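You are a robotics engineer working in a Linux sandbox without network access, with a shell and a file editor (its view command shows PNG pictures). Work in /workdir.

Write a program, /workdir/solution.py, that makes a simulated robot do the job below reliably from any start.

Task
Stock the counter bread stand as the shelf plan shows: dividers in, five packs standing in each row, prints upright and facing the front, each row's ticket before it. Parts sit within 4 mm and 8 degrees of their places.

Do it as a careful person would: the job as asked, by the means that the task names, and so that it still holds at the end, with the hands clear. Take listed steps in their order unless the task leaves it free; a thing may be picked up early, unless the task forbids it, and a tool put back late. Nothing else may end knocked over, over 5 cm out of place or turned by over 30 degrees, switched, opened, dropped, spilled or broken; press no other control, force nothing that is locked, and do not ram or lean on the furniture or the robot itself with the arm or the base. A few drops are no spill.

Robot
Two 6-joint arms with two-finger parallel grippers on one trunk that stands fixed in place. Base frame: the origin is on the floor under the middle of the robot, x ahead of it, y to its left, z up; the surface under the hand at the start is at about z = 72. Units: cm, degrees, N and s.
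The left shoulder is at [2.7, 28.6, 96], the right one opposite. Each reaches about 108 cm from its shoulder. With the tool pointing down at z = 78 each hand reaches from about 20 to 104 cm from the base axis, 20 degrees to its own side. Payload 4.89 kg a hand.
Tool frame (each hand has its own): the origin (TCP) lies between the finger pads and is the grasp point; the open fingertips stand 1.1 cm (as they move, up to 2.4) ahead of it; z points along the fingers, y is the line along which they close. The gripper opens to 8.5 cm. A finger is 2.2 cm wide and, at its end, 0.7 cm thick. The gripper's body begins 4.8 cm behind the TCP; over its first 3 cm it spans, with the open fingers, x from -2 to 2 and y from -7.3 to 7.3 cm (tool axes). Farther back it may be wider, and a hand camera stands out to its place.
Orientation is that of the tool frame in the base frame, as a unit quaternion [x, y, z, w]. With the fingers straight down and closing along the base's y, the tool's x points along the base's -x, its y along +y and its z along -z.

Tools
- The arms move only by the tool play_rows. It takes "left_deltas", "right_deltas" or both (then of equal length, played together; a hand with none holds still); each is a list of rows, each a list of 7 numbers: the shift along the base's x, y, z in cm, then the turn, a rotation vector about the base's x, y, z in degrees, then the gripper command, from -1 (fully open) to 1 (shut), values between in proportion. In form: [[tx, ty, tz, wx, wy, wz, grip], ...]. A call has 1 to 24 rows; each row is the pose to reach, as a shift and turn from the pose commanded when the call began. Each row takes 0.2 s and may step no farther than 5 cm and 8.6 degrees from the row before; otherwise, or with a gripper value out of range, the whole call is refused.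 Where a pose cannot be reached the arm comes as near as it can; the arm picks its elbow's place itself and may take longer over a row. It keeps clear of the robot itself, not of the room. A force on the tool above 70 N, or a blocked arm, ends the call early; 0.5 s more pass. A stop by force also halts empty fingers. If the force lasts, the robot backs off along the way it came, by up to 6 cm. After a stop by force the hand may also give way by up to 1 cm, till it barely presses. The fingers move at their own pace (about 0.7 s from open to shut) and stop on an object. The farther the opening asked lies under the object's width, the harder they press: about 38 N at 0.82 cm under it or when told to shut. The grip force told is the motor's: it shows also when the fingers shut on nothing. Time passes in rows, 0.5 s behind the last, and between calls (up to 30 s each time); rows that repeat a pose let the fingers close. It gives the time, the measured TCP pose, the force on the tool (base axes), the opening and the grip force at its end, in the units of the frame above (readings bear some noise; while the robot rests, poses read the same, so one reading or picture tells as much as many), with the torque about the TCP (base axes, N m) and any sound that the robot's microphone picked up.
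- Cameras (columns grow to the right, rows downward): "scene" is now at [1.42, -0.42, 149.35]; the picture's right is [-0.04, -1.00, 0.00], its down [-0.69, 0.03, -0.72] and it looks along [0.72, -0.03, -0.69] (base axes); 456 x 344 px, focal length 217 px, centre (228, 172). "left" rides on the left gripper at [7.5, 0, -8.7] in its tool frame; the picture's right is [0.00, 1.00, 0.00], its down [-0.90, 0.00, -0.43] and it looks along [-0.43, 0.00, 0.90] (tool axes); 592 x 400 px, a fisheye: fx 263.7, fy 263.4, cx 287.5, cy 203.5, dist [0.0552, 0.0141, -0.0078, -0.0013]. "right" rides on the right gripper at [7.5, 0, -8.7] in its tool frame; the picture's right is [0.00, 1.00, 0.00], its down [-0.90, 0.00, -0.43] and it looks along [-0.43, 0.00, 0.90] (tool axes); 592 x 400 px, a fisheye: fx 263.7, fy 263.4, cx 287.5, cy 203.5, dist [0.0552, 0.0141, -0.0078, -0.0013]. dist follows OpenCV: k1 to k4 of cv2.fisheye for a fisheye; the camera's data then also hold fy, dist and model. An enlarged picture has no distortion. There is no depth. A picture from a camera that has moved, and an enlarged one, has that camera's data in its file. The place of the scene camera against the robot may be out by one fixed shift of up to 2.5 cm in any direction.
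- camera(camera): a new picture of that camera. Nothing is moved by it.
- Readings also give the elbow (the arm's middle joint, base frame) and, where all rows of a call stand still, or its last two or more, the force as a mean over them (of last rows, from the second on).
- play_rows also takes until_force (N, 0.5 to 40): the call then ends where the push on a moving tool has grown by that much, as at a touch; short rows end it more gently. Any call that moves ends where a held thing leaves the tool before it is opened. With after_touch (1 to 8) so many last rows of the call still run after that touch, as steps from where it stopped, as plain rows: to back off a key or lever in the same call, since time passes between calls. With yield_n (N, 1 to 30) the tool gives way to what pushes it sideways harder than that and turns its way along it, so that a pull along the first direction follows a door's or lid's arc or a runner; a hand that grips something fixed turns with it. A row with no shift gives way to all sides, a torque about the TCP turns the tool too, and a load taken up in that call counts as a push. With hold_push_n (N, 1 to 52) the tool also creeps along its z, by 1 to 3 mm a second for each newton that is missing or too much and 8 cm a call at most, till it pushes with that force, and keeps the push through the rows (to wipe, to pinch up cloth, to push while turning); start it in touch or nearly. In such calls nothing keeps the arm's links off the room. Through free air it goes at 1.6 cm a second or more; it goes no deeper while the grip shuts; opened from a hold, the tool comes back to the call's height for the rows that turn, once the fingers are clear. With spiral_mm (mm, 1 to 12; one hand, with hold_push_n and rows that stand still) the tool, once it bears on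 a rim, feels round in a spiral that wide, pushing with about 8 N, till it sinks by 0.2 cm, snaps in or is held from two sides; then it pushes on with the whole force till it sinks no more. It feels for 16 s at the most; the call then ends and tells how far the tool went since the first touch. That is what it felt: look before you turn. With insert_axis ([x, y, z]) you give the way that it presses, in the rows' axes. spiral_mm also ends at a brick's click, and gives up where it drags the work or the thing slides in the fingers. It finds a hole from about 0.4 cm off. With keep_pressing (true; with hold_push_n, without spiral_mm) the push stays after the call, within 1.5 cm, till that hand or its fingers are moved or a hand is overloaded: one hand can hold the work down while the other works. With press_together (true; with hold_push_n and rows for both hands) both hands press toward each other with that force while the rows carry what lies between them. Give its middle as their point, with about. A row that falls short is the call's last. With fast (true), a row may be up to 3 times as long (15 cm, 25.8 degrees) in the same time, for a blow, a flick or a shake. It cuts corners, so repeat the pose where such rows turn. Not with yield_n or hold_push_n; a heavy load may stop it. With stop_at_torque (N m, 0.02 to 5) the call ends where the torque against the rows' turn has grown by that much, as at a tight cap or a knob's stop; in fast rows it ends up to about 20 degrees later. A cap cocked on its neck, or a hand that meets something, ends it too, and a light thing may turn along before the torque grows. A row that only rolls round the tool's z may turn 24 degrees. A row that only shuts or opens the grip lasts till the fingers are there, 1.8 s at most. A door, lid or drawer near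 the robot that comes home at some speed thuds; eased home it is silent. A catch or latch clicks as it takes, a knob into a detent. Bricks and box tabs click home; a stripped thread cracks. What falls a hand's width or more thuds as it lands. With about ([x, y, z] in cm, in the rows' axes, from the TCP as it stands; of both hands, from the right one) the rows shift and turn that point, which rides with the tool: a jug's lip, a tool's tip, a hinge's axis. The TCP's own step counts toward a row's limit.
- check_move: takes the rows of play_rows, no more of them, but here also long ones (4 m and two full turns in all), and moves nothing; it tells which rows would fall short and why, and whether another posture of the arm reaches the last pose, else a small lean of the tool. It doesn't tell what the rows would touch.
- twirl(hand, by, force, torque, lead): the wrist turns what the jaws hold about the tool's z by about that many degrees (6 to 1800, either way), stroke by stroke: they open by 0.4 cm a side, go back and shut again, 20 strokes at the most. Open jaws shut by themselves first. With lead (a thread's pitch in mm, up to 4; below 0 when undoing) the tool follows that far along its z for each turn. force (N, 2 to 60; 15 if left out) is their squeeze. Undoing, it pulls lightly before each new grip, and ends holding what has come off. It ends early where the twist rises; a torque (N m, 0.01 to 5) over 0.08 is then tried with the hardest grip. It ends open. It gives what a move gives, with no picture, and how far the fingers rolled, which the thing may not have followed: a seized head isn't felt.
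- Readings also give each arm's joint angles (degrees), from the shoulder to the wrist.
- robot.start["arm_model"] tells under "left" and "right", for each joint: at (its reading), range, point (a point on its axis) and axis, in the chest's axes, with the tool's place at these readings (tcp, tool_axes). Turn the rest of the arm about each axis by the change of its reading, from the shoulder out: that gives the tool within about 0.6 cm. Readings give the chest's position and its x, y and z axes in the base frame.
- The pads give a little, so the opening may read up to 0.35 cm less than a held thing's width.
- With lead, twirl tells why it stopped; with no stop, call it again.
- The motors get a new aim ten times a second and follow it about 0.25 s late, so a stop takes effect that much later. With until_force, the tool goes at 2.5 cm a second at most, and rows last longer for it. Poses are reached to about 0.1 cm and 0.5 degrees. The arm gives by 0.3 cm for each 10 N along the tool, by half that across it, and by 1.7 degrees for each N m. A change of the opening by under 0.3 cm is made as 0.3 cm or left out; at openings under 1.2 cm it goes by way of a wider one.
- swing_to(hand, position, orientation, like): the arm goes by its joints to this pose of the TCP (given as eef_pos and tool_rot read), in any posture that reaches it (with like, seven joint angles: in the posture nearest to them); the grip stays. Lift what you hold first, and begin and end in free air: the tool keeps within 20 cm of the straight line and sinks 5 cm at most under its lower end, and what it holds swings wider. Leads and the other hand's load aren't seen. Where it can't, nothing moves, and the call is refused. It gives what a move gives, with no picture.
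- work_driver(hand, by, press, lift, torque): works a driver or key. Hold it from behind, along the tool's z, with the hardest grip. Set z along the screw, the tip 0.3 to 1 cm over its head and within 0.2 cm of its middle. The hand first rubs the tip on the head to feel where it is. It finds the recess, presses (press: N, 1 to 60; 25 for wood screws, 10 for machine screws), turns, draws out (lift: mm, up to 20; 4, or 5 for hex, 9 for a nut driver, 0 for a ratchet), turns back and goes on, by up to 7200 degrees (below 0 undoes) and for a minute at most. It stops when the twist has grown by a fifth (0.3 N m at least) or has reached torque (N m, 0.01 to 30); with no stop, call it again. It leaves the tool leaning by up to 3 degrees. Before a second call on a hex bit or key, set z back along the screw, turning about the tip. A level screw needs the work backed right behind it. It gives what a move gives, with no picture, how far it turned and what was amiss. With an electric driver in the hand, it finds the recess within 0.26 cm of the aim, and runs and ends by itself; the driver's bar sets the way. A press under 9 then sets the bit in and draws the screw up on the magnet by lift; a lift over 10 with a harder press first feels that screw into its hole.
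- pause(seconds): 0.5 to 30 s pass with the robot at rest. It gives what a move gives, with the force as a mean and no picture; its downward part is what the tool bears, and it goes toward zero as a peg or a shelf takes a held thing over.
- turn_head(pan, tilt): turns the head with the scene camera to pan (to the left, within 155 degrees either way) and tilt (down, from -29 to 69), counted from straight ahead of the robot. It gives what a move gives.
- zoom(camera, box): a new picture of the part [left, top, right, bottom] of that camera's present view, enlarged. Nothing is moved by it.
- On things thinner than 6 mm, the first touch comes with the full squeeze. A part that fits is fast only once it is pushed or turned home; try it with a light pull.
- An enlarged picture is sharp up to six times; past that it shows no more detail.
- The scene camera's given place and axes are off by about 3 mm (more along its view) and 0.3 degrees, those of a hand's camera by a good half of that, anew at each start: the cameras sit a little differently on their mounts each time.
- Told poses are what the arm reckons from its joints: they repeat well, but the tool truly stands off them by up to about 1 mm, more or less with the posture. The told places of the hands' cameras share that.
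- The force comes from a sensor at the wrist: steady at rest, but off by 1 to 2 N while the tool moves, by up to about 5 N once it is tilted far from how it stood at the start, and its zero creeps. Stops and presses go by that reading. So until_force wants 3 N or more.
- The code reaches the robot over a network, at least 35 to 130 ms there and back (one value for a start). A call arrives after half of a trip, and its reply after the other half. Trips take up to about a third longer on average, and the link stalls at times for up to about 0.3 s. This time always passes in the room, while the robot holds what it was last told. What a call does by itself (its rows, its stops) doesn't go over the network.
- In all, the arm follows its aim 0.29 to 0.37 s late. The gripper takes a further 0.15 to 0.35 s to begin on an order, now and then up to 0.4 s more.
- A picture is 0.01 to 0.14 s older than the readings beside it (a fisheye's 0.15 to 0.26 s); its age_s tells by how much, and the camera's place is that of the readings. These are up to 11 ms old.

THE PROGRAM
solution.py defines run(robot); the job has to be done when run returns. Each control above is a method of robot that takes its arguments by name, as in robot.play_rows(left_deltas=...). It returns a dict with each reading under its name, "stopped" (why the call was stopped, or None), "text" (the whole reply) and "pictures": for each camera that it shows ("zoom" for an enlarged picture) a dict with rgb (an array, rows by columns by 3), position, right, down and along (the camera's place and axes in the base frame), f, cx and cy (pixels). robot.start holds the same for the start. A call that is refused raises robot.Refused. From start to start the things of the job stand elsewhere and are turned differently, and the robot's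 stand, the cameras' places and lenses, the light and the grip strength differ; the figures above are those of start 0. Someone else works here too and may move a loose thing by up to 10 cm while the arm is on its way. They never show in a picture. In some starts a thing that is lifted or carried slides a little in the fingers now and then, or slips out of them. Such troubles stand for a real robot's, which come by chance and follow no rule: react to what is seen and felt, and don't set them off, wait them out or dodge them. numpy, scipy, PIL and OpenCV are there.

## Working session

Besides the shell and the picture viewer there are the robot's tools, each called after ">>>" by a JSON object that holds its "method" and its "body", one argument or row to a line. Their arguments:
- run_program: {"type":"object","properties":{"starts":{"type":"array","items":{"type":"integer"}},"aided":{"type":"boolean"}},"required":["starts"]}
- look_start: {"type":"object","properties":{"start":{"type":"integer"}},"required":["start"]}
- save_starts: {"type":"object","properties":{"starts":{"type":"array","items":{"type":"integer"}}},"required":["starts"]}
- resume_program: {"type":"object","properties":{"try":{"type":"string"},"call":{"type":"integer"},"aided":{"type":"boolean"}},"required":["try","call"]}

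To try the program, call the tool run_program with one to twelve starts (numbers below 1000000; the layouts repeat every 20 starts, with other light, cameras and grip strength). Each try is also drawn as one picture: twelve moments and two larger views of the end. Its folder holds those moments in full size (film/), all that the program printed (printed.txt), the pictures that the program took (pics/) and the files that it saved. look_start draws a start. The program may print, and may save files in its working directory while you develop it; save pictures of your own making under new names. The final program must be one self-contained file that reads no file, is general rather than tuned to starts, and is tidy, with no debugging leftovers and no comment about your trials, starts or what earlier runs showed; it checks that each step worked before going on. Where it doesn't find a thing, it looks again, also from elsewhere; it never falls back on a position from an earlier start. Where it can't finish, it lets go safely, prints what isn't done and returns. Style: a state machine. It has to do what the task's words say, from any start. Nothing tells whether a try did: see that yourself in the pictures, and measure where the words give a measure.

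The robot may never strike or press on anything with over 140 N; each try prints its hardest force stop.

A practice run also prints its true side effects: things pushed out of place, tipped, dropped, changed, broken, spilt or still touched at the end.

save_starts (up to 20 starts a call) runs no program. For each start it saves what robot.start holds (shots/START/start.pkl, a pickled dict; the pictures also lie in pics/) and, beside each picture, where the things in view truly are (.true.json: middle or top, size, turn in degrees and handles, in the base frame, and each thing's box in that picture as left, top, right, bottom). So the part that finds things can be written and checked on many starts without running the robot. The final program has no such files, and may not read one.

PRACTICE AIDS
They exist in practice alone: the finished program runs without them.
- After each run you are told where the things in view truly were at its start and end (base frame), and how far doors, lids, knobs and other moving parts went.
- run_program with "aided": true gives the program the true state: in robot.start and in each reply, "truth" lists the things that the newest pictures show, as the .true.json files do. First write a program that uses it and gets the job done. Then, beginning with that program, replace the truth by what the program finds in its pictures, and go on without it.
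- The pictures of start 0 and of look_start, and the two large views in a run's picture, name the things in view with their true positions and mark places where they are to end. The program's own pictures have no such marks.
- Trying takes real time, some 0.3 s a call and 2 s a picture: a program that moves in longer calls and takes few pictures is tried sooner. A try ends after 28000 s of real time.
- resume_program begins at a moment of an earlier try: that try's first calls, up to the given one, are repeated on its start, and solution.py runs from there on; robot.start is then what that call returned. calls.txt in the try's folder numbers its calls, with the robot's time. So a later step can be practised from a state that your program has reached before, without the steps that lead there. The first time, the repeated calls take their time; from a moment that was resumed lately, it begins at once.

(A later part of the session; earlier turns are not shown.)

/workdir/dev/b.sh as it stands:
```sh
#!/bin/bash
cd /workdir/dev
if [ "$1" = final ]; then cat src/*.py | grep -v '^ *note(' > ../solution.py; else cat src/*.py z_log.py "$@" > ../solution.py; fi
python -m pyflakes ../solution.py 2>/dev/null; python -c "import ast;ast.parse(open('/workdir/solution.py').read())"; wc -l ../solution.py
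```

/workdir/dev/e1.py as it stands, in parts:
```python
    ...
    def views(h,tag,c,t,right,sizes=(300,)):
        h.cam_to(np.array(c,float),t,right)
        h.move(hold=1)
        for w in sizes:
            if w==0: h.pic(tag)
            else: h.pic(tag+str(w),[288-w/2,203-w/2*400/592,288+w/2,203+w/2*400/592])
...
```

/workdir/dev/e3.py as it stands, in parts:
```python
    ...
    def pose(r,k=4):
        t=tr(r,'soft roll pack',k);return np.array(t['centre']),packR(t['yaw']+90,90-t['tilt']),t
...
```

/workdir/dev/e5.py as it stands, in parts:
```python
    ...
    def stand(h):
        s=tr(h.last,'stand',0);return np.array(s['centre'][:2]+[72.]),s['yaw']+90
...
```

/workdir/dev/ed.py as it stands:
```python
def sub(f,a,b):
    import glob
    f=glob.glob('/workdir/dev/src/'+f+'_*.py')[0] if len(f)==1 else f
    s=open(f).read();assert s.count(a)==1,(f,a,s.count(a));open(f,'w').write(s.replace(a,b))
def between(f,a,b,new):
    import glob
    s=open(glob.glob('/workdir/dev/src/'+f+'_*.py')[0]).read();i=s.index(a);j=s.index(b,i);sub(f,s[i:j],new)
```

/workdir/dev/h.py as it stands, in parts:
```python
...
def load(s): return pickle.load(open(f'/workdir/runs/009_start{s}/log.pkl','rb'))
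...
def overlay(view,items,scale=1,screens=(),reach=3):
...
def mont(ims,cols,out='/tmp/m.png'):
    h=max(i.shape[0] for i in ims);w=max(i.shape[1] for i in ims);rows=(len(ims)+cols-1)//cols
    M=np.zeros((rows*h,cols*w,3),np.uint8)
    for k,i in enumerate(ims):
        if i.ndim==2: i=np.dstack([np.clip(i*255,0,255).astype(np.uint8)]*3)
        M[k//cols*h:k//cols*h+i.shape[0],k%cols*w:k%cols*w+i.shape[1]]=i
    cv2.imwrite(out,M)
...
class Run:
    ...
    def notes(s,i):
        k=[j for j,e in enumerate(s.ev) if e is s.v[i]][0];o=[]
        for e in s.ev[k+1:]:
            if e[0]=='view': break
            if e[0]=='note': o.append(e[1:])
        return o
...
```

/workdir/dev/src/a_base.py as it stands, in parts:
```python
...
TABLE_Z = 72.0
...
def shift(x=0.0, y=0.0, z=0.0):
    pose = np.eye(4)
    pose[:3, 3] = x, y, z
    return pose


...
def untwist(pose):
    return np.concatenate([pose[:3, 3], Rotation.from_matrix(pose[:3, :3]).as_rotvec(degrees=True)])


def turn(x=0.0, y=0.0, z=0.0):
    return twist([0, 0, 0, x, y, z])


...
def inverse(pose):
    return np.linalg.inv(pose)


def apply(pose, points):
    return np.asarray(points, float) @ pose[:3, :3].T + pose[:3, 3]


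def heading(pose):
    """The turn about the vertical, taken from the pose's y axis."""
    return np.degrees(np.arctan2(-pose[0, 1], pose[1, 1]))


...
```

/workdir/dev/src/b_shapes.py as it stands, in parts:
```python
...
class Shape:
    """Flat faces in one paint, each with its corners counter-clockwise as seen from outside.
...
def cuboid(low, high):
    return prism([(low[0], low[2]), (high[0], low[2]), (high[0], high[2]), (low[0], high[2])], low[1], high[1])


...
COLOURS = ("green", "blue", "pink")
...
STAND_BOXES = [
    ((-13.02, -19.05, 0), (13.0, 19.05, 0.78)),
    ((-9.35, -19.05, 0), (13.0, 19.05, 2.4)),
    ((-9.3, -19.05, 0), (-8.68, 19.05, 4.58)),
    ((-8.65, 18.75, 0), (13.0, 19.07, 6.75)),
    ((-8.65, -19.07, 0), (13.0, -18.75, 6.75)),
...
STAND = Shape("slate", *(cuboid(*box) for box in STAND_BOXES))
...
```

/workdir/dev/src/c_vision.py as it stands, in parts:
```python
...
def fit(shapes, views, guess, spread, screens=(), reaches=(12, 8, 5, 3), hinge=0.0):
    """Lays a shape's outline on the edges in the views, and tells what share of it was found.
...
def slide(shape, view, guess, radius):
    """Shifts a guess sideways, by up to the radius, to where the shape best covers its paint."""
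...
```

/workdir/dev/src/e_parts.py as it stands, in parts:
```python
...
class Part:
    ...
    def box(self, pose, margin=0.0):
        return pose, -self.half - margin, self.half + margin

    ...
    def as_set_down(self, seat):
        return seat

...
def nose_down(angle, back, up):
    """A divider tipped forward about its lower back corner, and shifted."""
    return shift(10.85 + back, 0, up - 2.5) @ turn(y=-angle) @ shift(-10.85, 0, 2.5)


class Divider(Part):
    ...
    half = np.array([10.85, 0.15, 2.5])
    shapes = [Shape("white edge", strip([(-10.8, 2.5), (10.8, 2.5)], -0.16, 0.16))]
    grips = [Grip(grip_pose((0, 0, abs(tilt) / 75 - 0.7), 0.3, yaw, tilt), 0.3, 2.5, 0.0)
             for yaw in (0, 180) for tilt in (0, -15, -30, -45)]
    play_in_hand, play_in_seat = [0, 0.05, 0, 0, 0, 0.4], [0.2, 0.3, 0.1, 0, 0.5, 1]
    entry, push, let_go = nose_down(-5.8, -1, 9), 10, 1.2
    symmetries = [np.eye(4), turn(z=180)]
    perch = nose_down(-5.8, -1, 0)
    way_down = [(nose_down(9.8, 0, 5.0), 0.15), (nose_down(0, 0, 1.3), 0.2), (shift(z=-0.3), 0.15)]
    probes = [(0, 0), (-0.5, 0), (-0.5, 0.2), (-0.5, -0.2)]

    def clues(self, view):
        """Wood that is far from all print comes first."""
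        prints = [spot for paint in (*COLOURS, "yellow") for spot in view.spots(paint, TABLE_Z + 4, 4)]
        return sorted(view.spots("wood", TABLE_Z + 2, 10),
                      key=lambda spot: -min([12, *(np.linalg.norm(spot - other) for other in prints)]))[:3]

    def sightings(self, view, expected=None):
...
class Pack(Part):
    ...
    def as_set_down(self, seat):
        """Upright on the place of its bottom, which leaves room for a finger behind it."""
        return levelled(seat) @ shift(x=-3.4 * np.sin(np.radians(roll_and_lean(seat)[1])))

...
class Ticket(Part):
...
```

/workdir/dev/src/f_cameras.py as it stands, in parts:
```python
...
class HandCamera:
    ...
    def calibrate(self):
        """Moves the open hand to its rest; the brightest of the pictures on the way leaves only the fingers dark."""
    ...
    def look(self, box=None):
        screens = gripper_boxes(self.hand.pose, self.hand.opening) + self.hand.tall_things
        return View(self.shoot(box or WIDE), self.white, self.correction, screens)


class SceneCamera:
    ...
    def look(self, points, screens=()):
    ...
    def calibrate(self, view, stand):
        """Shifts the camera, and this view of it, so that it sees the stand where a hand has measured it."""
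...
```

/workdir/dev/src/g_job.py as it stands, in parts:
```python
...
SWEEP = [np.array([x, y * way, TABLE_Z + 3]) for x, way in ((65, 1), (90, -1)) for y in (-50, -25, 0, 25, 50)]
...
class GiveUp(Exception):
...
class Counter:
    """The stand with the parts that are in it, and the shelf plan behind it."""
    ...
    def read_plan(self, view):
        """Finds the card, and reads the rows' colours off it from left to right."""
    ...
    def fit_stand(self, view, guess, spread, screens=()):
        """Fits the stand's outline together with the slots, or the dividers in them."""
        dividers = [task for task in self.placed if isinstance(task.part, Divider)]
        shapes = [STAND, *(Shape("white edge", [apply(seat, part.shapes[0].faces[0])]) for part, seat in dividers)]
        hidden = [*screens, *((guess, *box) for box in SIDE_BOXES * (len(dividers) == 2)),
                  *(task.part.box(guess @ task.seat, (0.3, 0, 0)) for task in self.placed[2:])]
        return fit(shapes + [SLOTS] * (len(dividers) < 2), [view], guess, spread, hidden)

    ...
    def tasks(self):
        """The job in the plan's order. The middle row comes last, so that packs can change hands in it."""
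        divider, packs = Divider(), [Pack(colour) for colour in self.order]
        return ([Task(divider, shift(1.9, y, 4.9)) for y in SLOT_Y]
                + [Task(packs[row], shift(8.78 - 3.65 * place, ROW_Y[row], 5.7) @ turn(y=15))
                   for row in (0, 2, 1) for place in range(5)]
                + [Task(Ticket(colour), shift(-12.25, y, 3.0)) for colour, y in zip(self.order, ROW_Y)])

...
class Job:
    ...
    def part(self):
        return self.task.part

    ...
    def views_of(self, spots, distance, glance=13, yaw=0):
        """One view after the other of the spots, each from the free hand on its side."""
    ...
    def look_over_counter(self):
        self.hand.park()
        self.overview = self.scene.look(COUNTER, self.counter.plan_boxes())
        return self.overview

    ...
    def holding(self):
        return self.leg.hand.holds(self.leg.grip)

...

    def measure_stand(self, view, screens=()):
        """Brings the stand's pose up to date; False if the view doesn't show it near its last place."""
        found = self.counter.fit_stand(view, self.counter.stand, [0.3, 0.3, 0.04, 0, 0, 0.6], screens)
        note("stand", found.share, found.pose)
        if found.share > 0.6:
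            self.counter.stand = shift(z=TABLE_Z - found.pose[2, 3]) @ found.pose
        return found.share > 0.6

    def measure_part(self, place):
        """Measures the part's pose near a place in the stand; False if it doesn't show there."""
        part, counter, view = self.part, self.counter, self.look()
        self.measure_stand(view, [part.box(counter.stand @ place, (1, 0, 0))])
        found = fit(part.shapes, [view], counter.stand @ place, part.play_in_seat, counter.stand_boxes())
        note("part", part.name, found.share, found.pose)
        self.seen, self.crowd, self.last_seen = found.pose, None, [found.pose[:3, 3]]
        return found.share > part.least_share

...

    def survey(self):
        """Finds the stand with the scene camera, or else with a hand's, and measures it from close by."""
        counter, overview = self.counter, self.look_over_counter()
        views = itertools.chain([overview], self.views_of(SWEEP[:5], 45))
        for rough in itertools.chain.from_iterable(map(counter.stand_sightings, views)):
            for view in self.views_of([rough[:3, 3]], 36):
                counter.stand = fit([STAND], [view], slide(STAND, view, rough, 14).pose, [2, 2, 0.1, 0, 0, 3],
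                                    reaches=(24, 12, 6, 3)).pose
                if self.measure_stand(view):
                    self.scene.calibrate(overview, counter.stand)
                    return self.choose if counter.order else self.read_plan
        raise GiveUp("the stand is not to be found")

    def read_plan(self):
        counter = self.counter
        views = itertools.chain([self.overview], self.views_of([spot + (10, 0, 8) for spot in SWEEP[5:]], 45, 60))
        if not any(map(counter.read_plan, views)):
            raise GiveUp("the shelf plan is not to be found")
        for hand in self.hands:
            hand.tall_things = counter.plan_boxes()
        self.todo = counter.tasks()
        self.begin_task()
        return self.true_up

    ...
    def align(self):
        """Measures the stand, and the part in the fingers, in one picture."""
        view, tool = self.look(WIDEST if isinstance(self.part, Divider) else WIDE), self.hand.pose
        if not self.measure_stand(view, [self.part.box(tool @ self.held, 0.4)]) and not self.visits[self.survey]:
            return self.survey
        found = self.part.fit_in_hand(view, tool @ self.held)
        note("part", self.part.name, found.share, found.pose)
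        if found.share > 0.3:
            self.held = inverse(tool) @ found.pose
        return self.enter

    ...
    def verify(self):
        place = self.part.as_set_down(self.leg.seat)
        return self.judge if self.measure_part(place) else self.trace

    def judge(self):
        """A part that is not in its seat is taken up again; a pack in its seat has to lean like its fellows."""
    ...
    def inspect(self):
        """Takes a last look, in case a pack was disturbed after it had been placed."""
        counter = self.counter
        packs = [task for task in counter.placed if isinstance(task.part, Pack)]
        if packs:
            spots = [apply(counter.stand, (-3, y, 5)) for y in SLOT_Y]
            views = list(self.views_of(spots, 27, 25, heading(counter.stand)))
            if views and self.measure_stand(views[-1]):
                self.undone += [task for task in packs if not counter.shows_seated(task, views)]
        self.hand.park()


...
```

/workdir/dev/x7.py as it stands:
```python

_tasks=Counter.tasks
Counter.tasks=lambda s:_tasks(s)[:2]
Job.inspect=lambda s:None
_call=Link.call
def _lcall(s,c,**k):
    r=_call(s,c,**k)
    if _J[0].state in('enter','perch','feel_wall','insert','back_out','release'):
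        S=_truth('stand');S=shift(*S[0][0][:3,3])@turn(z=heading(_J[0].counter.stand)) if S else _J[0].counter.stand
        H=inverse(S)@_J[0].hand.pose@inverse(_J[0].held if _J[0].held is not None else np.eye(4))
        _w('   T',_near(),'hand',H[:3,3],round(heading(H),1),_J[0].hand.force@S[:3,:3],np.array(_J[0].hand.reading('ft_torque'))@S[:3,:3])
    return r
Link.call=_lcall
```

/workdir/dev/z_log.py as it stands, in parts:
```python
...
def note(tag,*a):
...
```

```bash
cd /workdir/dev && PYTHONPATH=. python - <<'EOF'
from ed import sub, between
between('g','    def measure_stand(self','    def measure_part(','''    def measure_stand(self, view, screens=(), guess=None):
        """Tells what share of the stand the view shows where it was, or near a guess; a good fit updates its pose."""
        guess = self.counter.stand if guess is None else guess
        found = self.counter.fit_stand(view, guess, [0.3, 0.3, 0.04, 0, 0, 0.6], screens)
        note("stand", found.share, found.pose)
        if found.share > 0.6:
            self.counter.stand = shift(z=TABLE_Z - found.pose[2, 3]) @ found.pose
        return found.share

''')
between('g','    def survey(self','    def read_plan(self):\n        counter','''    def survey(self):
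        """Finds the stand where it was, with the scene camera or with a hand's, and measures it from close by."""
        counter, overview = self.counter, self.look_over_counter()
        sightings = map(counter.stand_sightings, itertools.chain([overview], self.views_of(SWEEP[:5], 45)))
        former = [] if counter.stand is None else [counter.stand]
        for rough in itertools.chain(former, itertools.chain.from_iterable(sightings)):
            for view in self.views_of([rough[:3, 3]], 36):
                nearer = fit([STAND], [view], slide(STAND, view, rough, 14).pose, [2, 2, 0.1, 0, 0, 3],
                             reaches=(24, 12, 6, 3)).pose
                if any(self.measure_stand(view, guess=guess) > 0.6 for guess in (*former, nearer)):
                    self.scene.calibrate(overview, counter.stand)
                    return self.choose if counter.order else self.read_plan
        raise GiveUp("the stand is not to be found")

''')
sub('g','if not self.measure_stand(view, [self.part.box(tool @ self.held, 0.4)]) and not self.visits[self.survey]:','if self.measure_stand(view, [self.part.box(tool @ self.held, 0.4)]) < 0.45 and not self.visits[self.survey]:')
sub('g','if views and self.measure_stand(views[-1]):','if views:\n                self.measure_stand(views[-1])')
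sub('e','way_down = [(nose_down(9.8, 0, 5.0), 0.15), (nose_down(0, 0, 1.3), 0.2), (shift(z=-0.3), 0.15)]\n    probes = [(0, 0), (-0.5, 0), (-0.5, 0.2), (-0.5, -0.2)]',
 'way_down = [(nose_down(5.5, 0, 2.9), 0.15), (nose_down(0, 0, 0.9), 0.2), (shift(z=-0.3), 0.15)]\n    probes = [(0, 0), (0.3, 0), (0, 0.15), (0, -0.15), (-0.3, 0)]')
EOF
grep -h "   stand " ../runs/033_start*/res.txt | awk '{print int($2*20)/20}' | sort -n | uniq -c; grep -B6 -A3 "^survey" ../runs/033_start55/res.txt | sed -n 8,40p
```

```text
      2 0
      1 0.05
      1 0.15
      1 0.3
      2 0.35
      2 0.4
      6 0.45
     24 0.5
     24 0.55
     21 0.6
     40 0.65
     62 0.7
     77 0.75
    102 0.8
    133 0.85
    107 0.9
     61 0.95
   view 5
   stand 0.9 (array([76.04,  1.74, 72.4 ]), np.float64(-3.3))
--
grasp pink pack 8 call 238 t 517.6
   seize 0.0 3.43 6.7 [ 0.2 -0.2  0.5]
carry pink pack 8 call 242 t 528.9
align pink pack 8 call 244 t 534.7
   view 47
   stand 0.59 (array([76.26,  1.53, 72.05]), np.float64(-3.4))
survey pink pack 8 call 245 t 534.7
   view 48
   view 49
   stand 0.83 (array([76.  ,  1.53, 72.  ]), np.float64(-3.2))
--
grasp blue pack 12 call 337 t 735.7
   seize 0.0 3.39 4.9 [ 0.  -0.2  0.8]
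carry blue pack 12 call 341 t 748.0
align blue pack 12 call 343 t 754.2
   view 67
   stand 0.51 (array([76.15,  1.46, 72.05]), np.float64(-3.2))
survey blue pack 12 call 344 t 754.2
   view 68
   view 69
   view 70
--
grasp blue pack 13 call 373 t 810.3
   seize 0.0 3.39 4.4 [0.  0.2 1.8]
carry blue pack 13 call 377 t 821.9
align blue pack 13 call 379 t 828.1
   view 75
   stand 0.55 (array([76.21,  1.49, 72.04]), np.float64(-3.2))
survey blue pack 13 call 380 t 828.1
   view 76
```

```bash
cd /workdir/dev && cat t56.py; for f in ../runs/033_start*/res.txt; do echo -n "$f: "; awk '/^[a-z]/{st=$1; n=$4} /^   view/{v=$2} /^   stand/{if($2<0.6) printf "%s:%s:%s=%s ", substr(st,1,3),v,n,$2}' $f; echo; done
```

```text
# show what fit_stand uses
exec(open('/workdir/dev/h.py').read())
ims=[]
for a in sys.argv[1:]:
    r,i,k=a.split(':');R=Run('033_start'+r if len(r)<3 else r);i=int(i);k=int(k);v=R.view(i);C=Counter();C.order=COLOURS;T=C.tasks();C.placed=T[:k];C.stand=v.stand
    S=[x[1][1] for x in R.notes(i) if x[0]=='stand'][0]
    hidden=[*((S,*b) for b in SIDE_BOXES),*(t.part.box(S@t.seat,(.3,0,0)) for t in C.placed[2:])]
    if v.state=='align': hidden.append(T[k].part.box(v.tool@inverse(T[k].part.grips[0].pose),.4))
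    sh=[STAND,*(Shape("white edge",[apply(seat,part.shapes[0].faces[0])]) for part,seat in T[:2])]
    ims.append(overlay(v,[(s,S) for s in sh],1.2,hidden))
mont(ims,2)
../runs/033_start52/res.txt: ver:43:8=0.51 lea:44:8=0.53 ver:101:19=0.45 
../runs/033_start53/res.txt: ver:41:7=0.55 lea:42:7=0.54 lea:43:7=0.55 ver:63:12=0.58 
../runs/033_start54/res.txt: lea:41:7=0.55 
../runs/033_start55/res.txt: lea:22:2=0.59 ali:47:8=0.59 ver:51:8=0.55 lea:52:8=0.56 ali:67:12=0.51 ali:71:12=0.58 ver:72:12=0.55 lea:73:12=0.52 ali:75:13=0.55 sur:79:13=0.0 
../runs/033_start56/res.txt: ver:49:9=0.53 lea:50:9=0.56 ver:62:12=0.58 lea:63:12=0.58 ver:66:13=0.56 lea:67:13=0.54 lea:71:14=0.59 ver:93:19=0.59 
../runs/033_start57/res.txt: ali:26:3=0.31 ver:30:3=0.56 lea:31:3=0.54 ali:54:9=0.59 ali:57:9=0.52 ver:58:9=0.54 lea:59:9=0.54 ali:74:12=0.47 ver:75:12=0.47 lea:76:12=0.51 ali:78:13=0.58 sur:82:13=0.0 sur:84:13=0.18 ins:90:461=0.07 
../runs/033_start58/res.txt: ver:58:10=0.54 ver:64:11=0.51 lea:65:11=0.54 ali:68:12=0.38 ali:71:12=0.35 ver:72:12=0.47 lea:73:12=0.4 ver:76:13=0.46 lea:77:13=0.42 ver:80:14=0.49 lea:81:14=0.5 ver:84:15=0.54 lea:85:15=0.51 ver:101:19=0.57 
../runs/033_start59/res.txt: ver:48:9=0.51 lea:49:9=0.57 ver:52:10=0.52 lea:53:10=0.54 
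../runs/033_start60/res.txt: ver:55:10=0.53 lea:56:10=0.54 
../runs/033_start61/res.txt: ver:58:11=0.54 lea:59:11=0.59 
../runs/033_start63/res.txt: 
../runs/033_start64/res.txt: ver:65:6=0.59 
```

```bash
cd /workdir/dev && python t56.py 58:68:12 58:71:12 57:26:3 55:67:12
```

```text
(no output)
```

View /tmp/m.png

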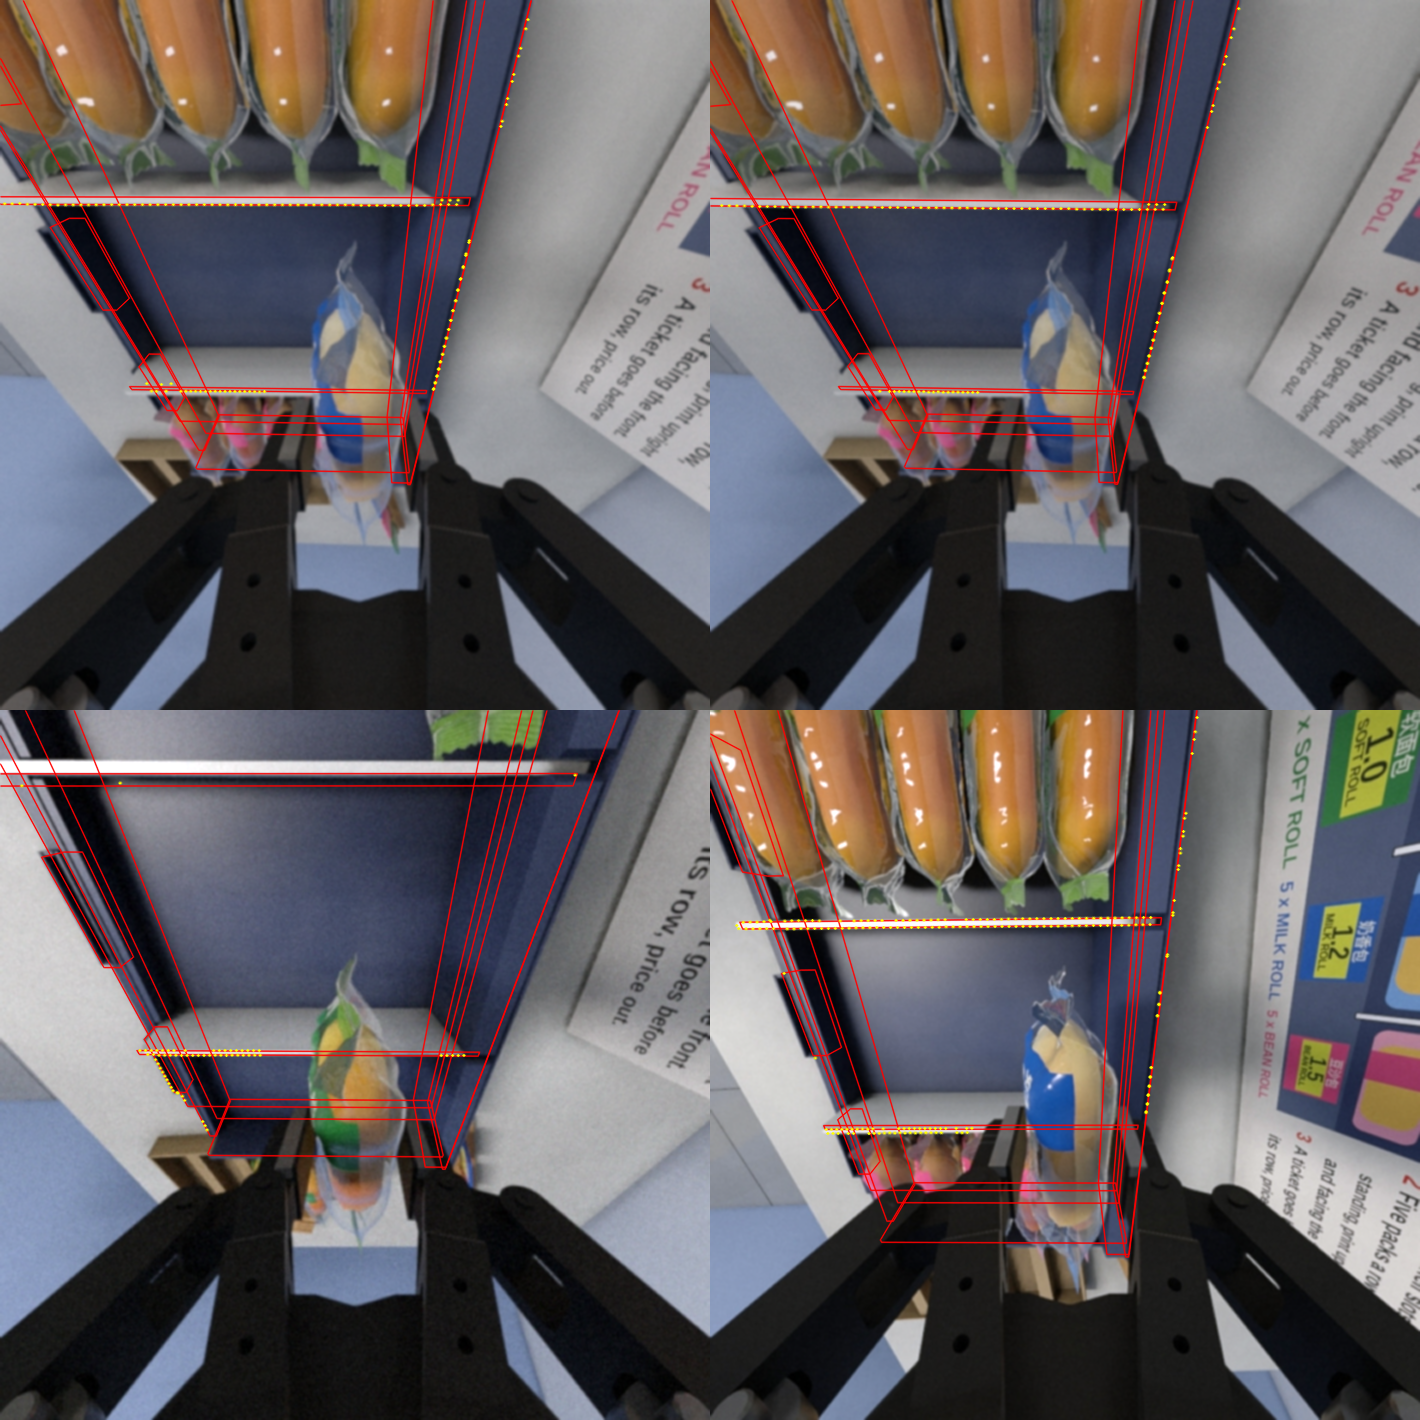

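```bash
cd /workdir/dev && ls ../runs/033_start52 ../shots | head -50; ls ../shots/5 ../shots/5/pics; cat > t63.py <<'EOF'
# ticket aim views: refit with different point minimums
exec(open('/workdir/dev/h.py').read())
import json
def true_tickets(start):
    o={}
    for f in glob.glob(f'/workdir/shots/{start%20}/pics/*.true.json'):
        J=json.load(open(f));J=J if isinstance(J,list) else J.get('things',J)
        for t in J:
            if 'ticket' in t['name']: o[t['name']]=t
    return o
print(true_tickets(53))
EOF
python t63.py
```

```text
../runs/033_start52:
calls.txt
end.png
film.png
log.pkl
printed.txt
res.txt
solution.py

../shots:
0
1
10
11
12
13
14
15
16
17
18
19
2
3
4
5
6
7
8
9
../shots/5:
pics
start.pkl

../shots/5/pics:
000_left.json
000_left.png
000_left.true.json
000_right.json
000_right.png
000_right.true.json
000_scene.json
000_scene.png
000_scene.true.json
{'soft roll ticket': {'name': 'soft roll ticket', 'centre': [83.7, -45.2, 75.0], 'size': [5.6, 0.4, 4.4], 'yaw': -98.0, 'tilt': 0, 'foot_top_z': [72.8, 77.2], 'box': [41, 259, 65, 275]}, 'milk roll ticket': {'name': 'milk roll ticket', 'centre': [85.8, -30.1, 75.0], 'size': [5.6, 0.4, 4.4], 'yaw': -98.0, 'tilt': 0, 'foot_top_z': [72.8, 77.2], 'box': [82, 270, 109, 287]}}
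```

```bash
cd /workdir/dev && cat > t63.py <<'EOF'
# ticket aim views: refit with different point minimums
exec(open('/workdir/dev/h.py').read())
import json
TN={'green':'soft roll ticket','blue':'milk roll ticket','pink':'bean roll ticket'}
def true_tickets(start):
    o={}
    for f in glob.glob(f'/workdir/shots/{start%20}/pics/*.true.json'):
        J=json.load(open(f));J=J if isinstance(J,list) else J.get('things',J)
        for t in J:
            if 'ticket' in t['name']: o[t['name']]=shift(*t['centre'])@turn(z=t['yaw']+90)
    return o
def cases(pat):
    for d in sorted(glob.glob('/workdir/runs/%s_start*'%pat)):
        name=os.path.basename(d);s=int(name.split('start')[1]);TT=true_tickets(s)
        if not os.path.exists(d+'/log.pkl'): continue
        R=Run(name)
        for i,e in enumerate(R.v):
            if e[8]=='aim':
                n=[x[1] for x in R.notes(i) if x[0]=='part']
                if n and 'ticket' in n[0][0] and R.v[i-1][8]=='find':
                    c=n[0][0].split()[0]
                    yield name,i,c,R.view(i-1),R.view(i),n[0][2],TT.get(TN[c])
if __name__=='__main__':
  C=[]
  for pat in ('030','033'):
    for name,i,c,vf,va,old_,T in cases(pat):
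        p=Ticket(c);F=p.sightings(vf)
        if not F: continue
        F=F[0];row=[]
        for k in (1,4,8):
            for s in p.shapes: s.points=k
            g=p.sightings(va,F)
            row.append(untwist(inverse(T if T is not None else F)@g[0])[[0,1,5]] if g else None)
        print(name[:3],name[-2:],i,c[:2],'find',untwist(inverse(T)@F)[[0,1,5]] if T is not None else '   -   ','eye',apply(inverse(F),va.eye).round(),*row)
EOF
time python t63.py
```

```text
030 40 82 gr find [-0.22 -0.04 -0.38] eye [-0.  4. 21.] [-0.16  0.1  -0.14] [-0.16  0.11 -0.05] [-0.16  0.1  -0.11]
030 40 86 bl find [-0.09  0.02 -0.79] eye [ 0. -3. 22.] [-0.04  0.09 -1.1 ] [-0.05  0.08 -1.18] [-0.04  0.07 -1.18]
030 40 95 pi find    -    eye [ 0.  1. 22.] [0.03 0.11 0.08] [0.02 0.1  0.08] [0.01 0.1  0.08]
030 41 83 gr find [ 0.1   0.05 -0.04] eye [-0.  4. 21.] [-0.03  0.04  0.32] [-0.03  0.04  0.3 ] [-0.03  0.04  0.3 ]
030 41 87 bl find [ 0.31  0.06 -1.19] eye [-10.   0.  14.] [ 0.2   0.03 -0.53] [ 0.2   0.03 -0.53] [ 0.19  0.03 -0.53]
030 41 91 pi find    -    eye [ 0.  1. 21.] [-0.19 -0.03 -0.25] [-0.2  -0.04 -0.22] [-0.21 -0.04 -0.24]
030 42 81 gr find [-0.2   0.07 -0.4 ] eye [-0.  8. 19.] [-0.13  0.18  0.31] [-0.13  0.16  0.27] [-0.13  0.13  0.21]
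030 42 85 bl find [-0.06  0.03  0.23] eye [ 0.  8. 19.] [-0.08 -0.   -0.02] [-0.08  0.01 -0.06] [-0.08  0.1  -0.05]
030 42 89 pi find    -    eye [ 0.  8. 19.] [0.02 0.03 0.45] [0.02 0.04 0.46] [0.02 0.03 0.46]
030 43 117 gr find [-0.24  0.17  0.15] eye [-0.  4. 21.] [-0.24  0.16  0.46] [-0.24  0.18  0.56] [-0.24  0.18  0.53]
030 43 124 bl find [-0.13  0.26  0.3 ] eye [ 0. -3. 21.] [-0.2   0.12 -0.26] [-0.2   0.12 -0.27] [-0.2   0.12 -0.27]
030 43 131 pi find    -    eye [ 0.  1. 21.] [-0.08 -0.09 -0.48] [-0.08 -0.1  -0.5 ] [-0.08 -0.1  -0.5 ]
030 44 93 gr find [-0.2  -0.05  0.59] eye [-0.  8. 19.] [-0.13 -0.1  -0.1 ] [-0.13 -0.09 -0.14] [-0.14 -0.06 -0.18]
030 44 100 bl find [-0.46 -0.04  2.05] eye [ 0.  8. 19.] [-0.49 -0.06  1.41] [-0.49 -0.06  1.4 ] [-0.49 -0.05  1.37]
030 44 110 pi find    -    eye [ 0.  8. 20.] [-0.05 -0.02  0.05] [-0.05 -0.01  0.04] [-0.05 -0.01 -0.07]
030 45 81 gr find [-0.09  0.01 -1.24] eye [-0.  7. 19.] [-0.13  0.15  0.06] [-0.13  0.11  0.04] [-0.13  0.08 -0.1 ]
030 45 85 bl find [-0.    0.12 -0.87] eye [ 0.  4. 21.] [-0.07  0.15 -0.2 ] [-0.07  0.11 -0.26] [-0.07  0.05 -0.38]
030 45 89 pi find    -    eye [ 0.  7. 19.] [-0.04 -0.78 -1.18] [-0.03 -0.05 -1.28] [-0.03 -0.03 -1.25]
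030 46 87 gr find [-0.08  0.03  0.17] eye [-0.  8. 20.] [0.02 0.26 0.86] [0.02 0.13 0.95] [0.02 0.11 0.91]
030 46 91 bl find [-0.35 -0.2   0.56] eye [ 0.  8. 20.] [-0.18  0.03  0.49] [-0.18  0.05  0.5 ] [-0.18  0.04  0.49]
030 46 95 pi find    -    eye [ 0.  8. 20.] [-0.    0.01 -0.06] [-0.    0.01 -0.06] [-0.    0.   -0.04]
030 47 81 gr find [-0.12 -0.03 -0.22] eye [-0.  8. 19.] [-0.07  0.11  1.11] [-0.06  0.06  0.98] [-0.04  0.08  0.69]
030 47 85 bl find [-0.52 -0.07  1.93] eye [ 0.  8. 19.] [-0.54 -0.02  2.09] [-0.54 -0.02  2.07] [-0.54 -0.03  2.09]
030 47 89 pi find    -    eye [ 0.  8. 19.] [-0.03  0.03 -1.51] [-0.03  0.05 -1.49] [-0.04  0.05 -1.47]
030 48 85 gr find [-0.11 -0.04  1.1 ] eye [-0.  8. 20.] [-0.12  0.1   0.51] [-0.12  0.07  0.57] [-0.12  0.06  0.46]
030 48 89 bl find [-0.02 -0.06  0.75] eye [ 0.  8. 20.] [-0.08 -0.06  0.14] [-0.09 -0.01  0.16] [-0.09 -0.02  0.18]
030 48 93 pi find    -    eye [ 0.  8. 20.] [-0.06  0.   -2.16] [-0.06  0.02 -2.16] [-0.07  0.03 -2.14]
030 49 80 gr find [-0.15 -0.08  0.89] eye [-0.  7. 19.] [-0.15 -0.05  0.4 ] [-0.15 -0.02  0.26] [-0.15 -0.04  0.18]
030 49 84 bl find [-0.1  -0.04  2.99] eye [ 0.  8. 19.] [-0.05  0.01  0.29] [-0.05  0.01  0.27] [-0.05 -0.01  0.25]
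030 49 88 pi find    -    eye [ 0.  8. 19.] [-0.01  0.04 -0.99] [-0.01  0.04 -0.98] [-0.01  0.04 -0.98]
030 50 82 gr find [-0.09  0.02 -0.64] eye [-1.  7. 19.] [-0.06  0.    0.9 ] [-0.06  0.07  0.84] [-0.04  0.07  0.76]
030 50 86 bl find [ 0.05  0.04 -0.7 ] eye [-0.  7. 19.] [-0.02  0.02  0.18] [-0.03  0.01  0.2 ] [-0.03  0.01  0.2 ]
030 50 90 pi find    -    eye [ 0.  7. 19.] [-0.1  -0.08 -0.43] [-0.1  -0.07 -0.45] [-0.1  -0.07 -0.41]
030 51 89 gr find [-0.05  0.   -0.05] eye [-0.  8. 19.] [-0.06  0.07  0.1 ] [-0.06  0.06  0.11] [-0.06  0.04  0.01]
030 51 93 bl find [ 0.06 -0.02 -0.  ] eye [ 0.  8. 19.] [-0.02 -0.05  0.25] [-0.02 -0.1   0.38] [-0.02 -0.08  0.39]
030 51 97 pi find    -    eye [ 0.  8. 19.] [-0.03 -0.13  0.19] [-0.03 -0.09  0.07] [-0.04 -0.08  0.11]
033 52 79 gr find [-0.21 -0.02  0.42] eye [-0.  8. 20.] [-0.11  0.14  0.25] [-0.1   0.14  0.31] [-0.11  0.16  0.18]
033 52 92 bl find [-0.03  0.01 -1.85] eye [-0.  8. 20.] [-0.02 -0.07 -0.03] [-0.02 -0.07 -0.03] [-0.   -0.79  1.  ]
033 52 96 pi find    -    eye [ 0.  8. 20.] [ 0.05 -0.08  0.44] [ 0.04 -0.06  0.4 ] [ 0.04 -0.04  0.45]
033 53 82 gr find [-0.03 -0.02 -1.18] eye [-0.  8. 19.] [-0.08  1.65  1.98] [-0.11 -0.01  0.02] [-0.11 -0.02  0.05]
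033 53 89 bl find [ 0.08 -0.04 -1.  ] eye [-0.  8. 19.] [-0.03 -0.1   0.2 ] [-0.03 -0.08  0.17] [-0.02 -0.1   0.16]
033 53 93 pi find    -    eye [ 0.  8. 19.] [-0.15 -0.13  0.46] [-0.15 -0.13  0.44] [-0.14 -0.14  0.63]
033 54 80 gr find [ 0.07  0.08 -0.8 ] eye [-0.  8. 19.] [-0.1   0.07 -0.37] [-0.1   0.08 -0.4 ] [-0.09  0.08 -0.59]
033 54 84 bl find [ 0.1  0.1 -0.2] eye [ 0.  1. 22.] [-0.07  0.04 -0.65] [-0.07  0.04 -0.59] [-0.07  0.04 -0.59]
033 54 88 pi find    -    eye [ 0.  5. 21.] [-0.18 -0.06  0.08] [-0.18 -0.06  0.1 ] [-0.19 -0.06  0.15]
033 55 84 gr find [-0.08  0.1  -0.41] eye [-0.  8. 19.] [-0.05 -0.22  0.51] [-0.06  0.22  0.35] [-0.06  0.22  0.33]
033 55 86 bl find [0.04 0.05 0.47] eye [ 0.  7. 20.] [0.07 0.07 0.32] [0.08 0.09 0.3 ] [0.07 0.07 0.3 ]
033 55 88 pi find    -    eye [ 0. 10. 17.] [ 0.04 -0.04 -1.81] [ 0.04 -0.04 -1.81] [ 0.04 -0.05 -1.83]
033 56 81 gr find [-0.1   0.03 -0.83] eye [-0.  7. 19.] [-0.13 -0.04  0.33] [-0.14 -0.03  0.25] [-0.14  0.01  0.2 ]
033 56 87 bl find [-0.3  -0.01  0.93] eye [ 0.  8. 19.] [-0.42 -0.02  0.75] [-0.42  0.01  0.7 ] [-0.41  0.    0.76]
033 56 91 pi find    -    eye [ 0.  8. 19.] [-0.1  -0.06 -0.32] [-0.1  -0.07 -0.33] [-0.11 -0.08 -0.43]
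033 58 91 gr find [-0.09  0.05  0.27] eye [-0.  7. 19.] [-0.12  0.03 -0.33] [-0.12  0.04 -0.42] [-0.12  0.03 -0.44]
033 58 95 bl find [ 0.01 -0.    1.47] eye [ 0.  7. 19.] [-0.01 -0.01 -0.27] [-0.01 -0.02 -0.29] [-0.01 -0.05 -0.31]
033 58 99 pi find    -    eye [ 0.  7. 19.] [-0.11  0.   -0.55] [-0.11  0.   -0.53] [-0.1   0.   -0.53]
033 59 80 gr find [-0.08 -0.05 -0.56] eye [-0.  7. 19.] [-0.03 -0.    0.17] [-0.09  0.02 -0.34] [-0.09  0.02 -0.47]
033 59 84 bl find [ 0.03 -0.   -1.12] eye [ 0.  1. 22.] [ 0.   -0.04 -0.46] [ 0.   -0.04 -0.45] [ 0.   -0.04 -0.44]
033 59 88 pi find    -    eye [ 0.  4. 21.] [-0.05 -0.01 -0.09] [-0.05  0.   -0.13] [-0.05  0.    0.1 ]
033 60 84 gr find [-0.18 -0.09 -0.23] eye [-1.  4. 21.] [-0.15  0.06  0.58] [-0.14  0.06  0.85] [-0.14  0.06  0.84]
033 60 88 bl find [-0.05 -0.03  0.64] eye [-0. -2. 22.] [ 0.04 -0.02 -0.49] [ 0.04 -0.01 -0.49] [ 0.04 -0.01 -0.5 ]
033 60 95 pi find    -    eye [ 0.  1. 22.] [0.04 0.02 0.31] [0.04 0.02 0.32] [0.04 0.03 0.33]
033 61 82 gr find [-0.23 -0.06 -1.23] eye [-1.  4. 21.] [-0.06  0.13  0.24] [-0.07  0.12 -0.27] [-0.06  0.12 -0.44]
033 61 86 bl find [-0.06 -0.04 -1.07] eye [  0. -12.  14.] [ 0.02 -0.01 -0.72] [ 0.02 -0.16 -0.7 ] [ 0.02 -0.16 -0.69]
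033 61 92 pi find    -    eye [ 0.  1. 22.] [0.1  0.09 0.04] [0.1  0.12 0.05] [0.1  0.12 0.05]
033 64 110 gr find [-0.22 -0.07 -0.12] eye [-1.  7. 19.] [-0.17  0.14  0.38] [-0.17  0.03  0.17] [-0.08  0.    0.08]
033 64 117 bl find [ 0.02 -0.06 -0.87] eye [-0.  7. 19.] [ 0.03  0.01 -0.08] [ 0.02 -0.03  0.04] [ 0.02 -0.08  0.04]
033 64 121 pi find    -    eye [ 0.  7. 19.] [-0.03 -0.08  1.21] [-0.03 -0.04  1.2 ] [-0.03 -0.02  1.16]
real	0m23.014s
user	0m22.905s
sys	0m0.256s
```

```bash
cd /workdir/dev && PYTHONPATH=. python - <<'EOF'
from ed import sub, between
sub('e','''[Shape((colour, "yellow"), cuboid((-0.2, -2.8, -1.1), self.half)),''','''[Shape((colour, "yellow"), cuboid((-0.2, -2.8, -1.1), self.half), points=4),''')
sub('e','''whole = Shape((self.colour, "yellow"), cuboid(-self.half, self.half))''','''whole = Shape((self.colour, "yellow"), cuboid(-self.half, self.half), points=4)''')
EOF
cat > t64.py <<'EOF'
# tickets in the inspect views
exec(open('/workdir/dev/h.py').read())
ims=[]
for d in sorted(glob.glob('/workdir/runs/%s_start*'%sys.argv[1])):
    name=os.path.basename(d);R=Run(name);I=[i for i,e in enumerate(R.v) if e[8]=='inspect' and e[1]['f']<500]
    if not I: continue
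    V=[R.view(i) for i in I];C=Counter();C.order=COLOURS;T=C.tasks();C.placed=T;C.stand=V[0].stand
    row=[]
    for t in T[-3:]:
        v=min(V,key=lambda v:abs(apply(inverse(C.stand@t.seat),v.eye)[1]))
        S=C.fit_stand(v,C.stand,[0.3, 0.3, 0.04, 0, 0, 0.6]).pose
        f=fit(t.part.shapes,[v],S@t.seat,t.part.play_in_seat,[(S,*b) for b in STAND_BOXES])
        row+=[round(f.share,2),untwist(inverse(S@t.seat)@f.pose).round(1)]
        if name.endswith(('53','54')): ims.append(overlay(v,[(s,f.pose) for s in t.part.shapes],1,[(S,*b) for b in STAND_BOXES]))
    print(name[-2:],*row)
mont(ims,3)
EOF
python t64.py 033
```

```text
52 0.68 [-0.1  0.  -0.1  0.1  2.1  0.1] 0.58 [ 0.1 -0.1  0.  -0.2 -4.6  0. ] 0.42 [-0.   0.1 -0.1 -0.2 -0.   0.1]
53 0.82 [-0.   0.3  0.1  0.2  0.1 -0.4] 0.63 [ 0.1  0.  -0.1  0.4 -4.3  0.2] 0.42 [-0.   0.  -0.1 -0.4 -1.8  0.1]
54 0.75 [-0.1  0.  -0.1  0.1 -0.5  0. ] 0.55 [-0.  -0.1 -0.1 -0.3 -1.8  0.2] 0.41 [-0.1  0.  -0.1 -0.2 -0.4  0. ]
56 0.76 [-0.1 -0.  -0.1 -0.1  1.4 -0. ] 0.6 [ 0.1  0.  -0.1  0.5 -3.8 -0.5] 0.48 [ 0.1  0.  -0.1 -0.4 -3.4 -0.3]
57 0.0 [ 0.  0.  0. -0.  0.  0.] 0.0 [-0.  0.  0. -0.  0.  0.] 0.0 [-0.  0.  0. -0.  0.  0.]
58 0.68 [-0.  -0.  -0.1 -0.   0.4 -0.2] 0.49 [ 0.  -0.  -0.  -0.1 -1.7  0.3] 0.4 [-0.1  0.  -0.1 -0.2  0.5 -0.2]
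59 0.84 [-0.1 -0.1 -0.1 -0.2 -0.6 -0.1] 0.73 [-0.2 -0.1 -0.  -0.3  3.8 -0.1] 0.45 [-0.1  0.  -0.1 -0.2 -1.1  0. ]
60 0.82 [-0.1 -0.1 -0.  -0.5  2.6  0. ] 0.56 [ 0.1 -0.  -0.1 -0.5 -4.3  0.4] 0.49 [ 0.1 -0.  -0.1 -0.3 -3.3  0.4]
61 0.77 [-0.1 -0.1 -0.  -0.3  3.7 -0.3] 0.64 [ 0.1 -0.  -0.1 -0.4 -3.3  0.3] 0.48 [ 0.   0.  -0.1 -0.4 -2.6  0.1]
64 0.57 [-0.  -0.1 -0.  -0.1  0.7  0.3] 0.57 [ 0.  -0.1 -0.1 -0.4 -0.5  0.2] 0.41 [ 0.1 -0.1 -0.   0.  -2.   0.1]
```

View /tmp/m.png

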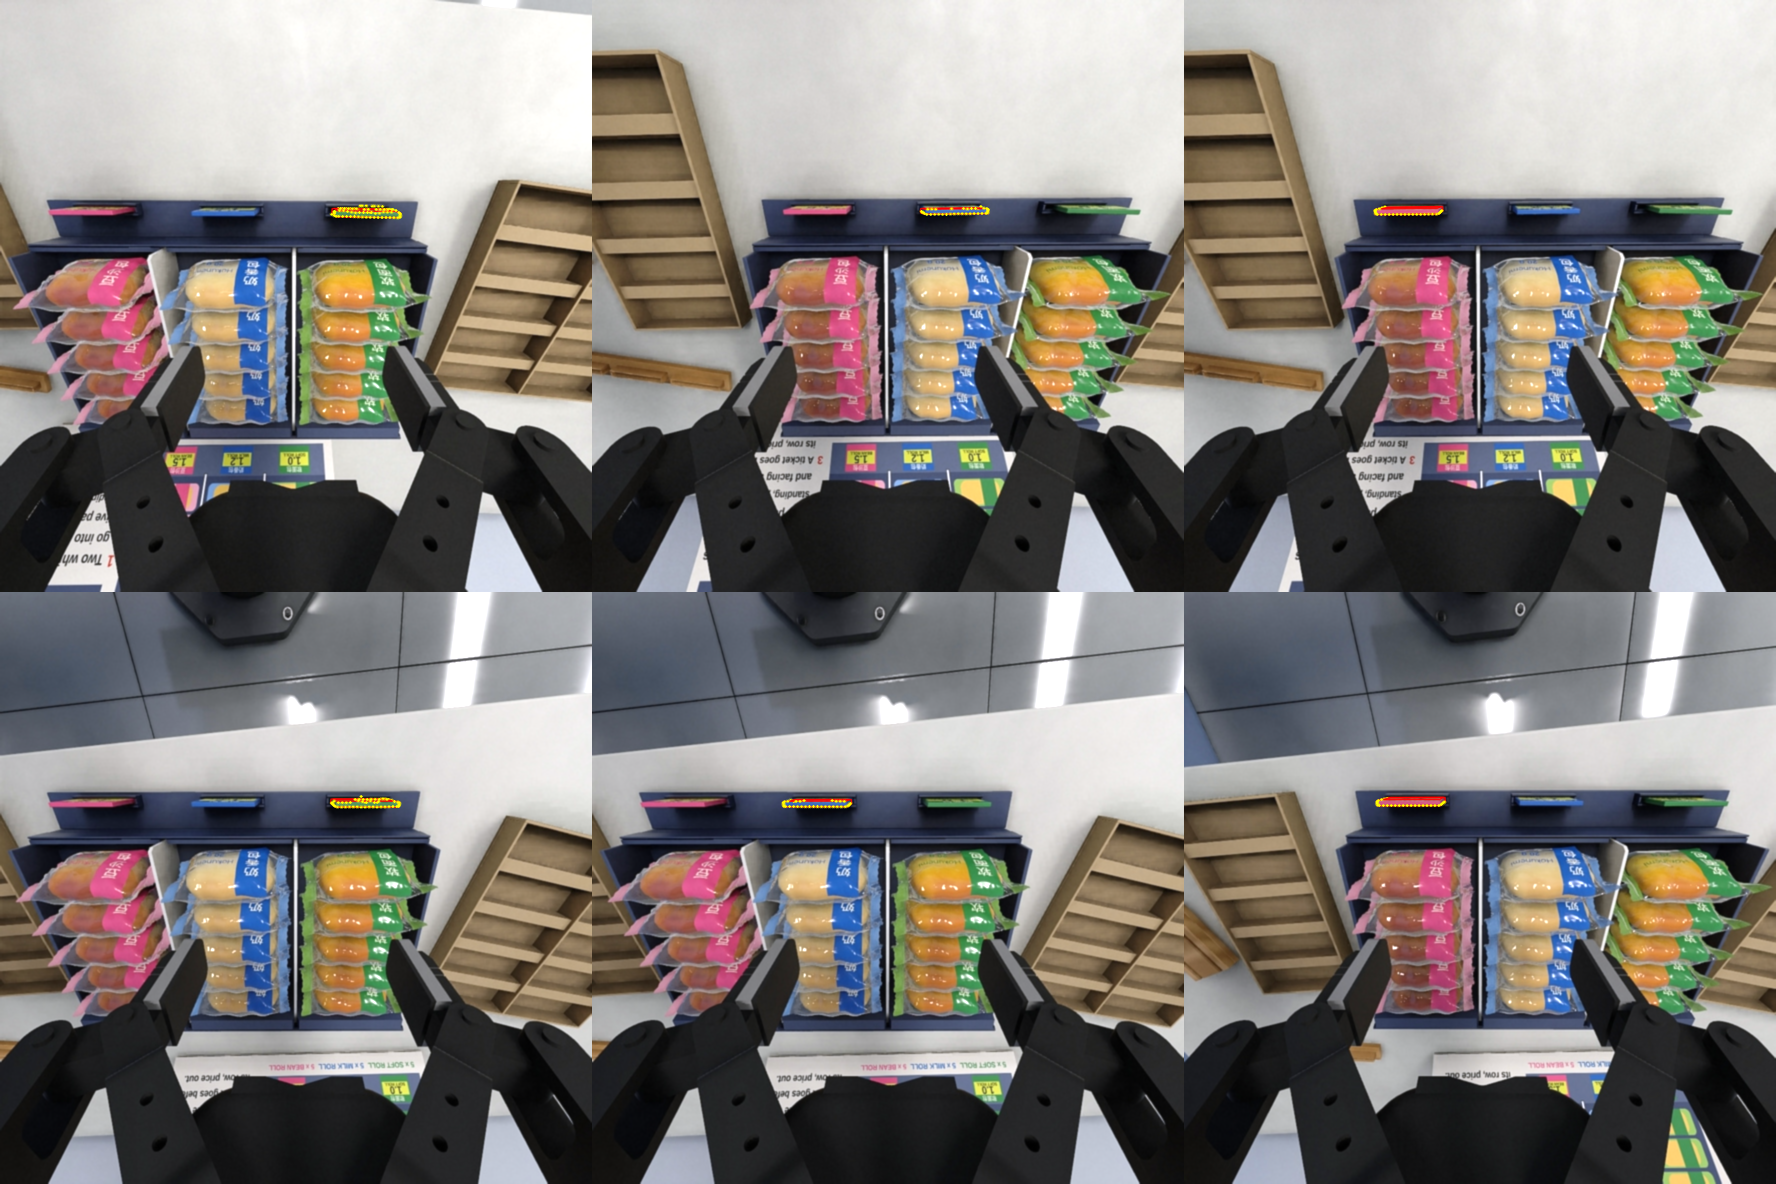

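```bash
cd /workdir/dev && PYTHONPATH=. python - <<'EOF'
from ed import sub, between
sub('g','''    def measure_part(self, place):
        """Measures the part's pose near a place in the stand; False if it doesn't show there."""
        part, counter, view = self.part, self.counter, self.look()
''','''    def measure_part(self, place, view=None):
        """Measures the part's pose near a place in the stand; False if it doesn't show there."""
        part, counter, view = self.part, self.counter, view or self.look()
''')
between('g','    def verify(self):','    def judge(self):','''    def verify(self):
        """Looks at what was set down; at a ticket from the front, as only there it shows whether it is level."""
        part, stand = self.part, self.counter.stand
        place = part.as_set_down(self.leg.seat)
        spots = [apply(stand, place[:3, 3])] if isinstance(part, Ticket) else []
        view = next(self.views_of(spots, 27, part.glance, heading(stand)), None)
        return self.judge if self.measure_part(place, view) else self.trace

''')
sub('g','''        if self.holding() and height < 0.6:
''','''        if self.holding() and height < 0.6 + part.leeway * min(self.visits[self.back_out], 2):
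''')
sub('e','''    let_go: by how much the fingers open from it; glance: how far off the vertical it is best seen."""
''','''    leeway: how much higher it may stop after each catch, which turns it in the fingers;
    let_go: by how much the fingers open from it; glance: how far off the vertical it is best seen."""
''')
sub('e','    glance, least_share = 13, 0.3\n','    glance, least_share, leeway = 13, 0.3, 0.0\n')
sub('e','    least_share, least_evidence = 0.5, 18\n','    least_share, least_evidence, leeway = 0.5, 18, 0.8\n')
sub('e','[0.05, 0.25, 1, 1, 1, 1], [0.3, 0.3, 0.3, 2, 6, 2]','[0.05, 0.25, 1, 1, 1, 1], [0.2, 0.4, 0.4, 6, 5, 1.5]')
EOF
./b.sh x7.py
```

```text
1882 ../solution.py
```

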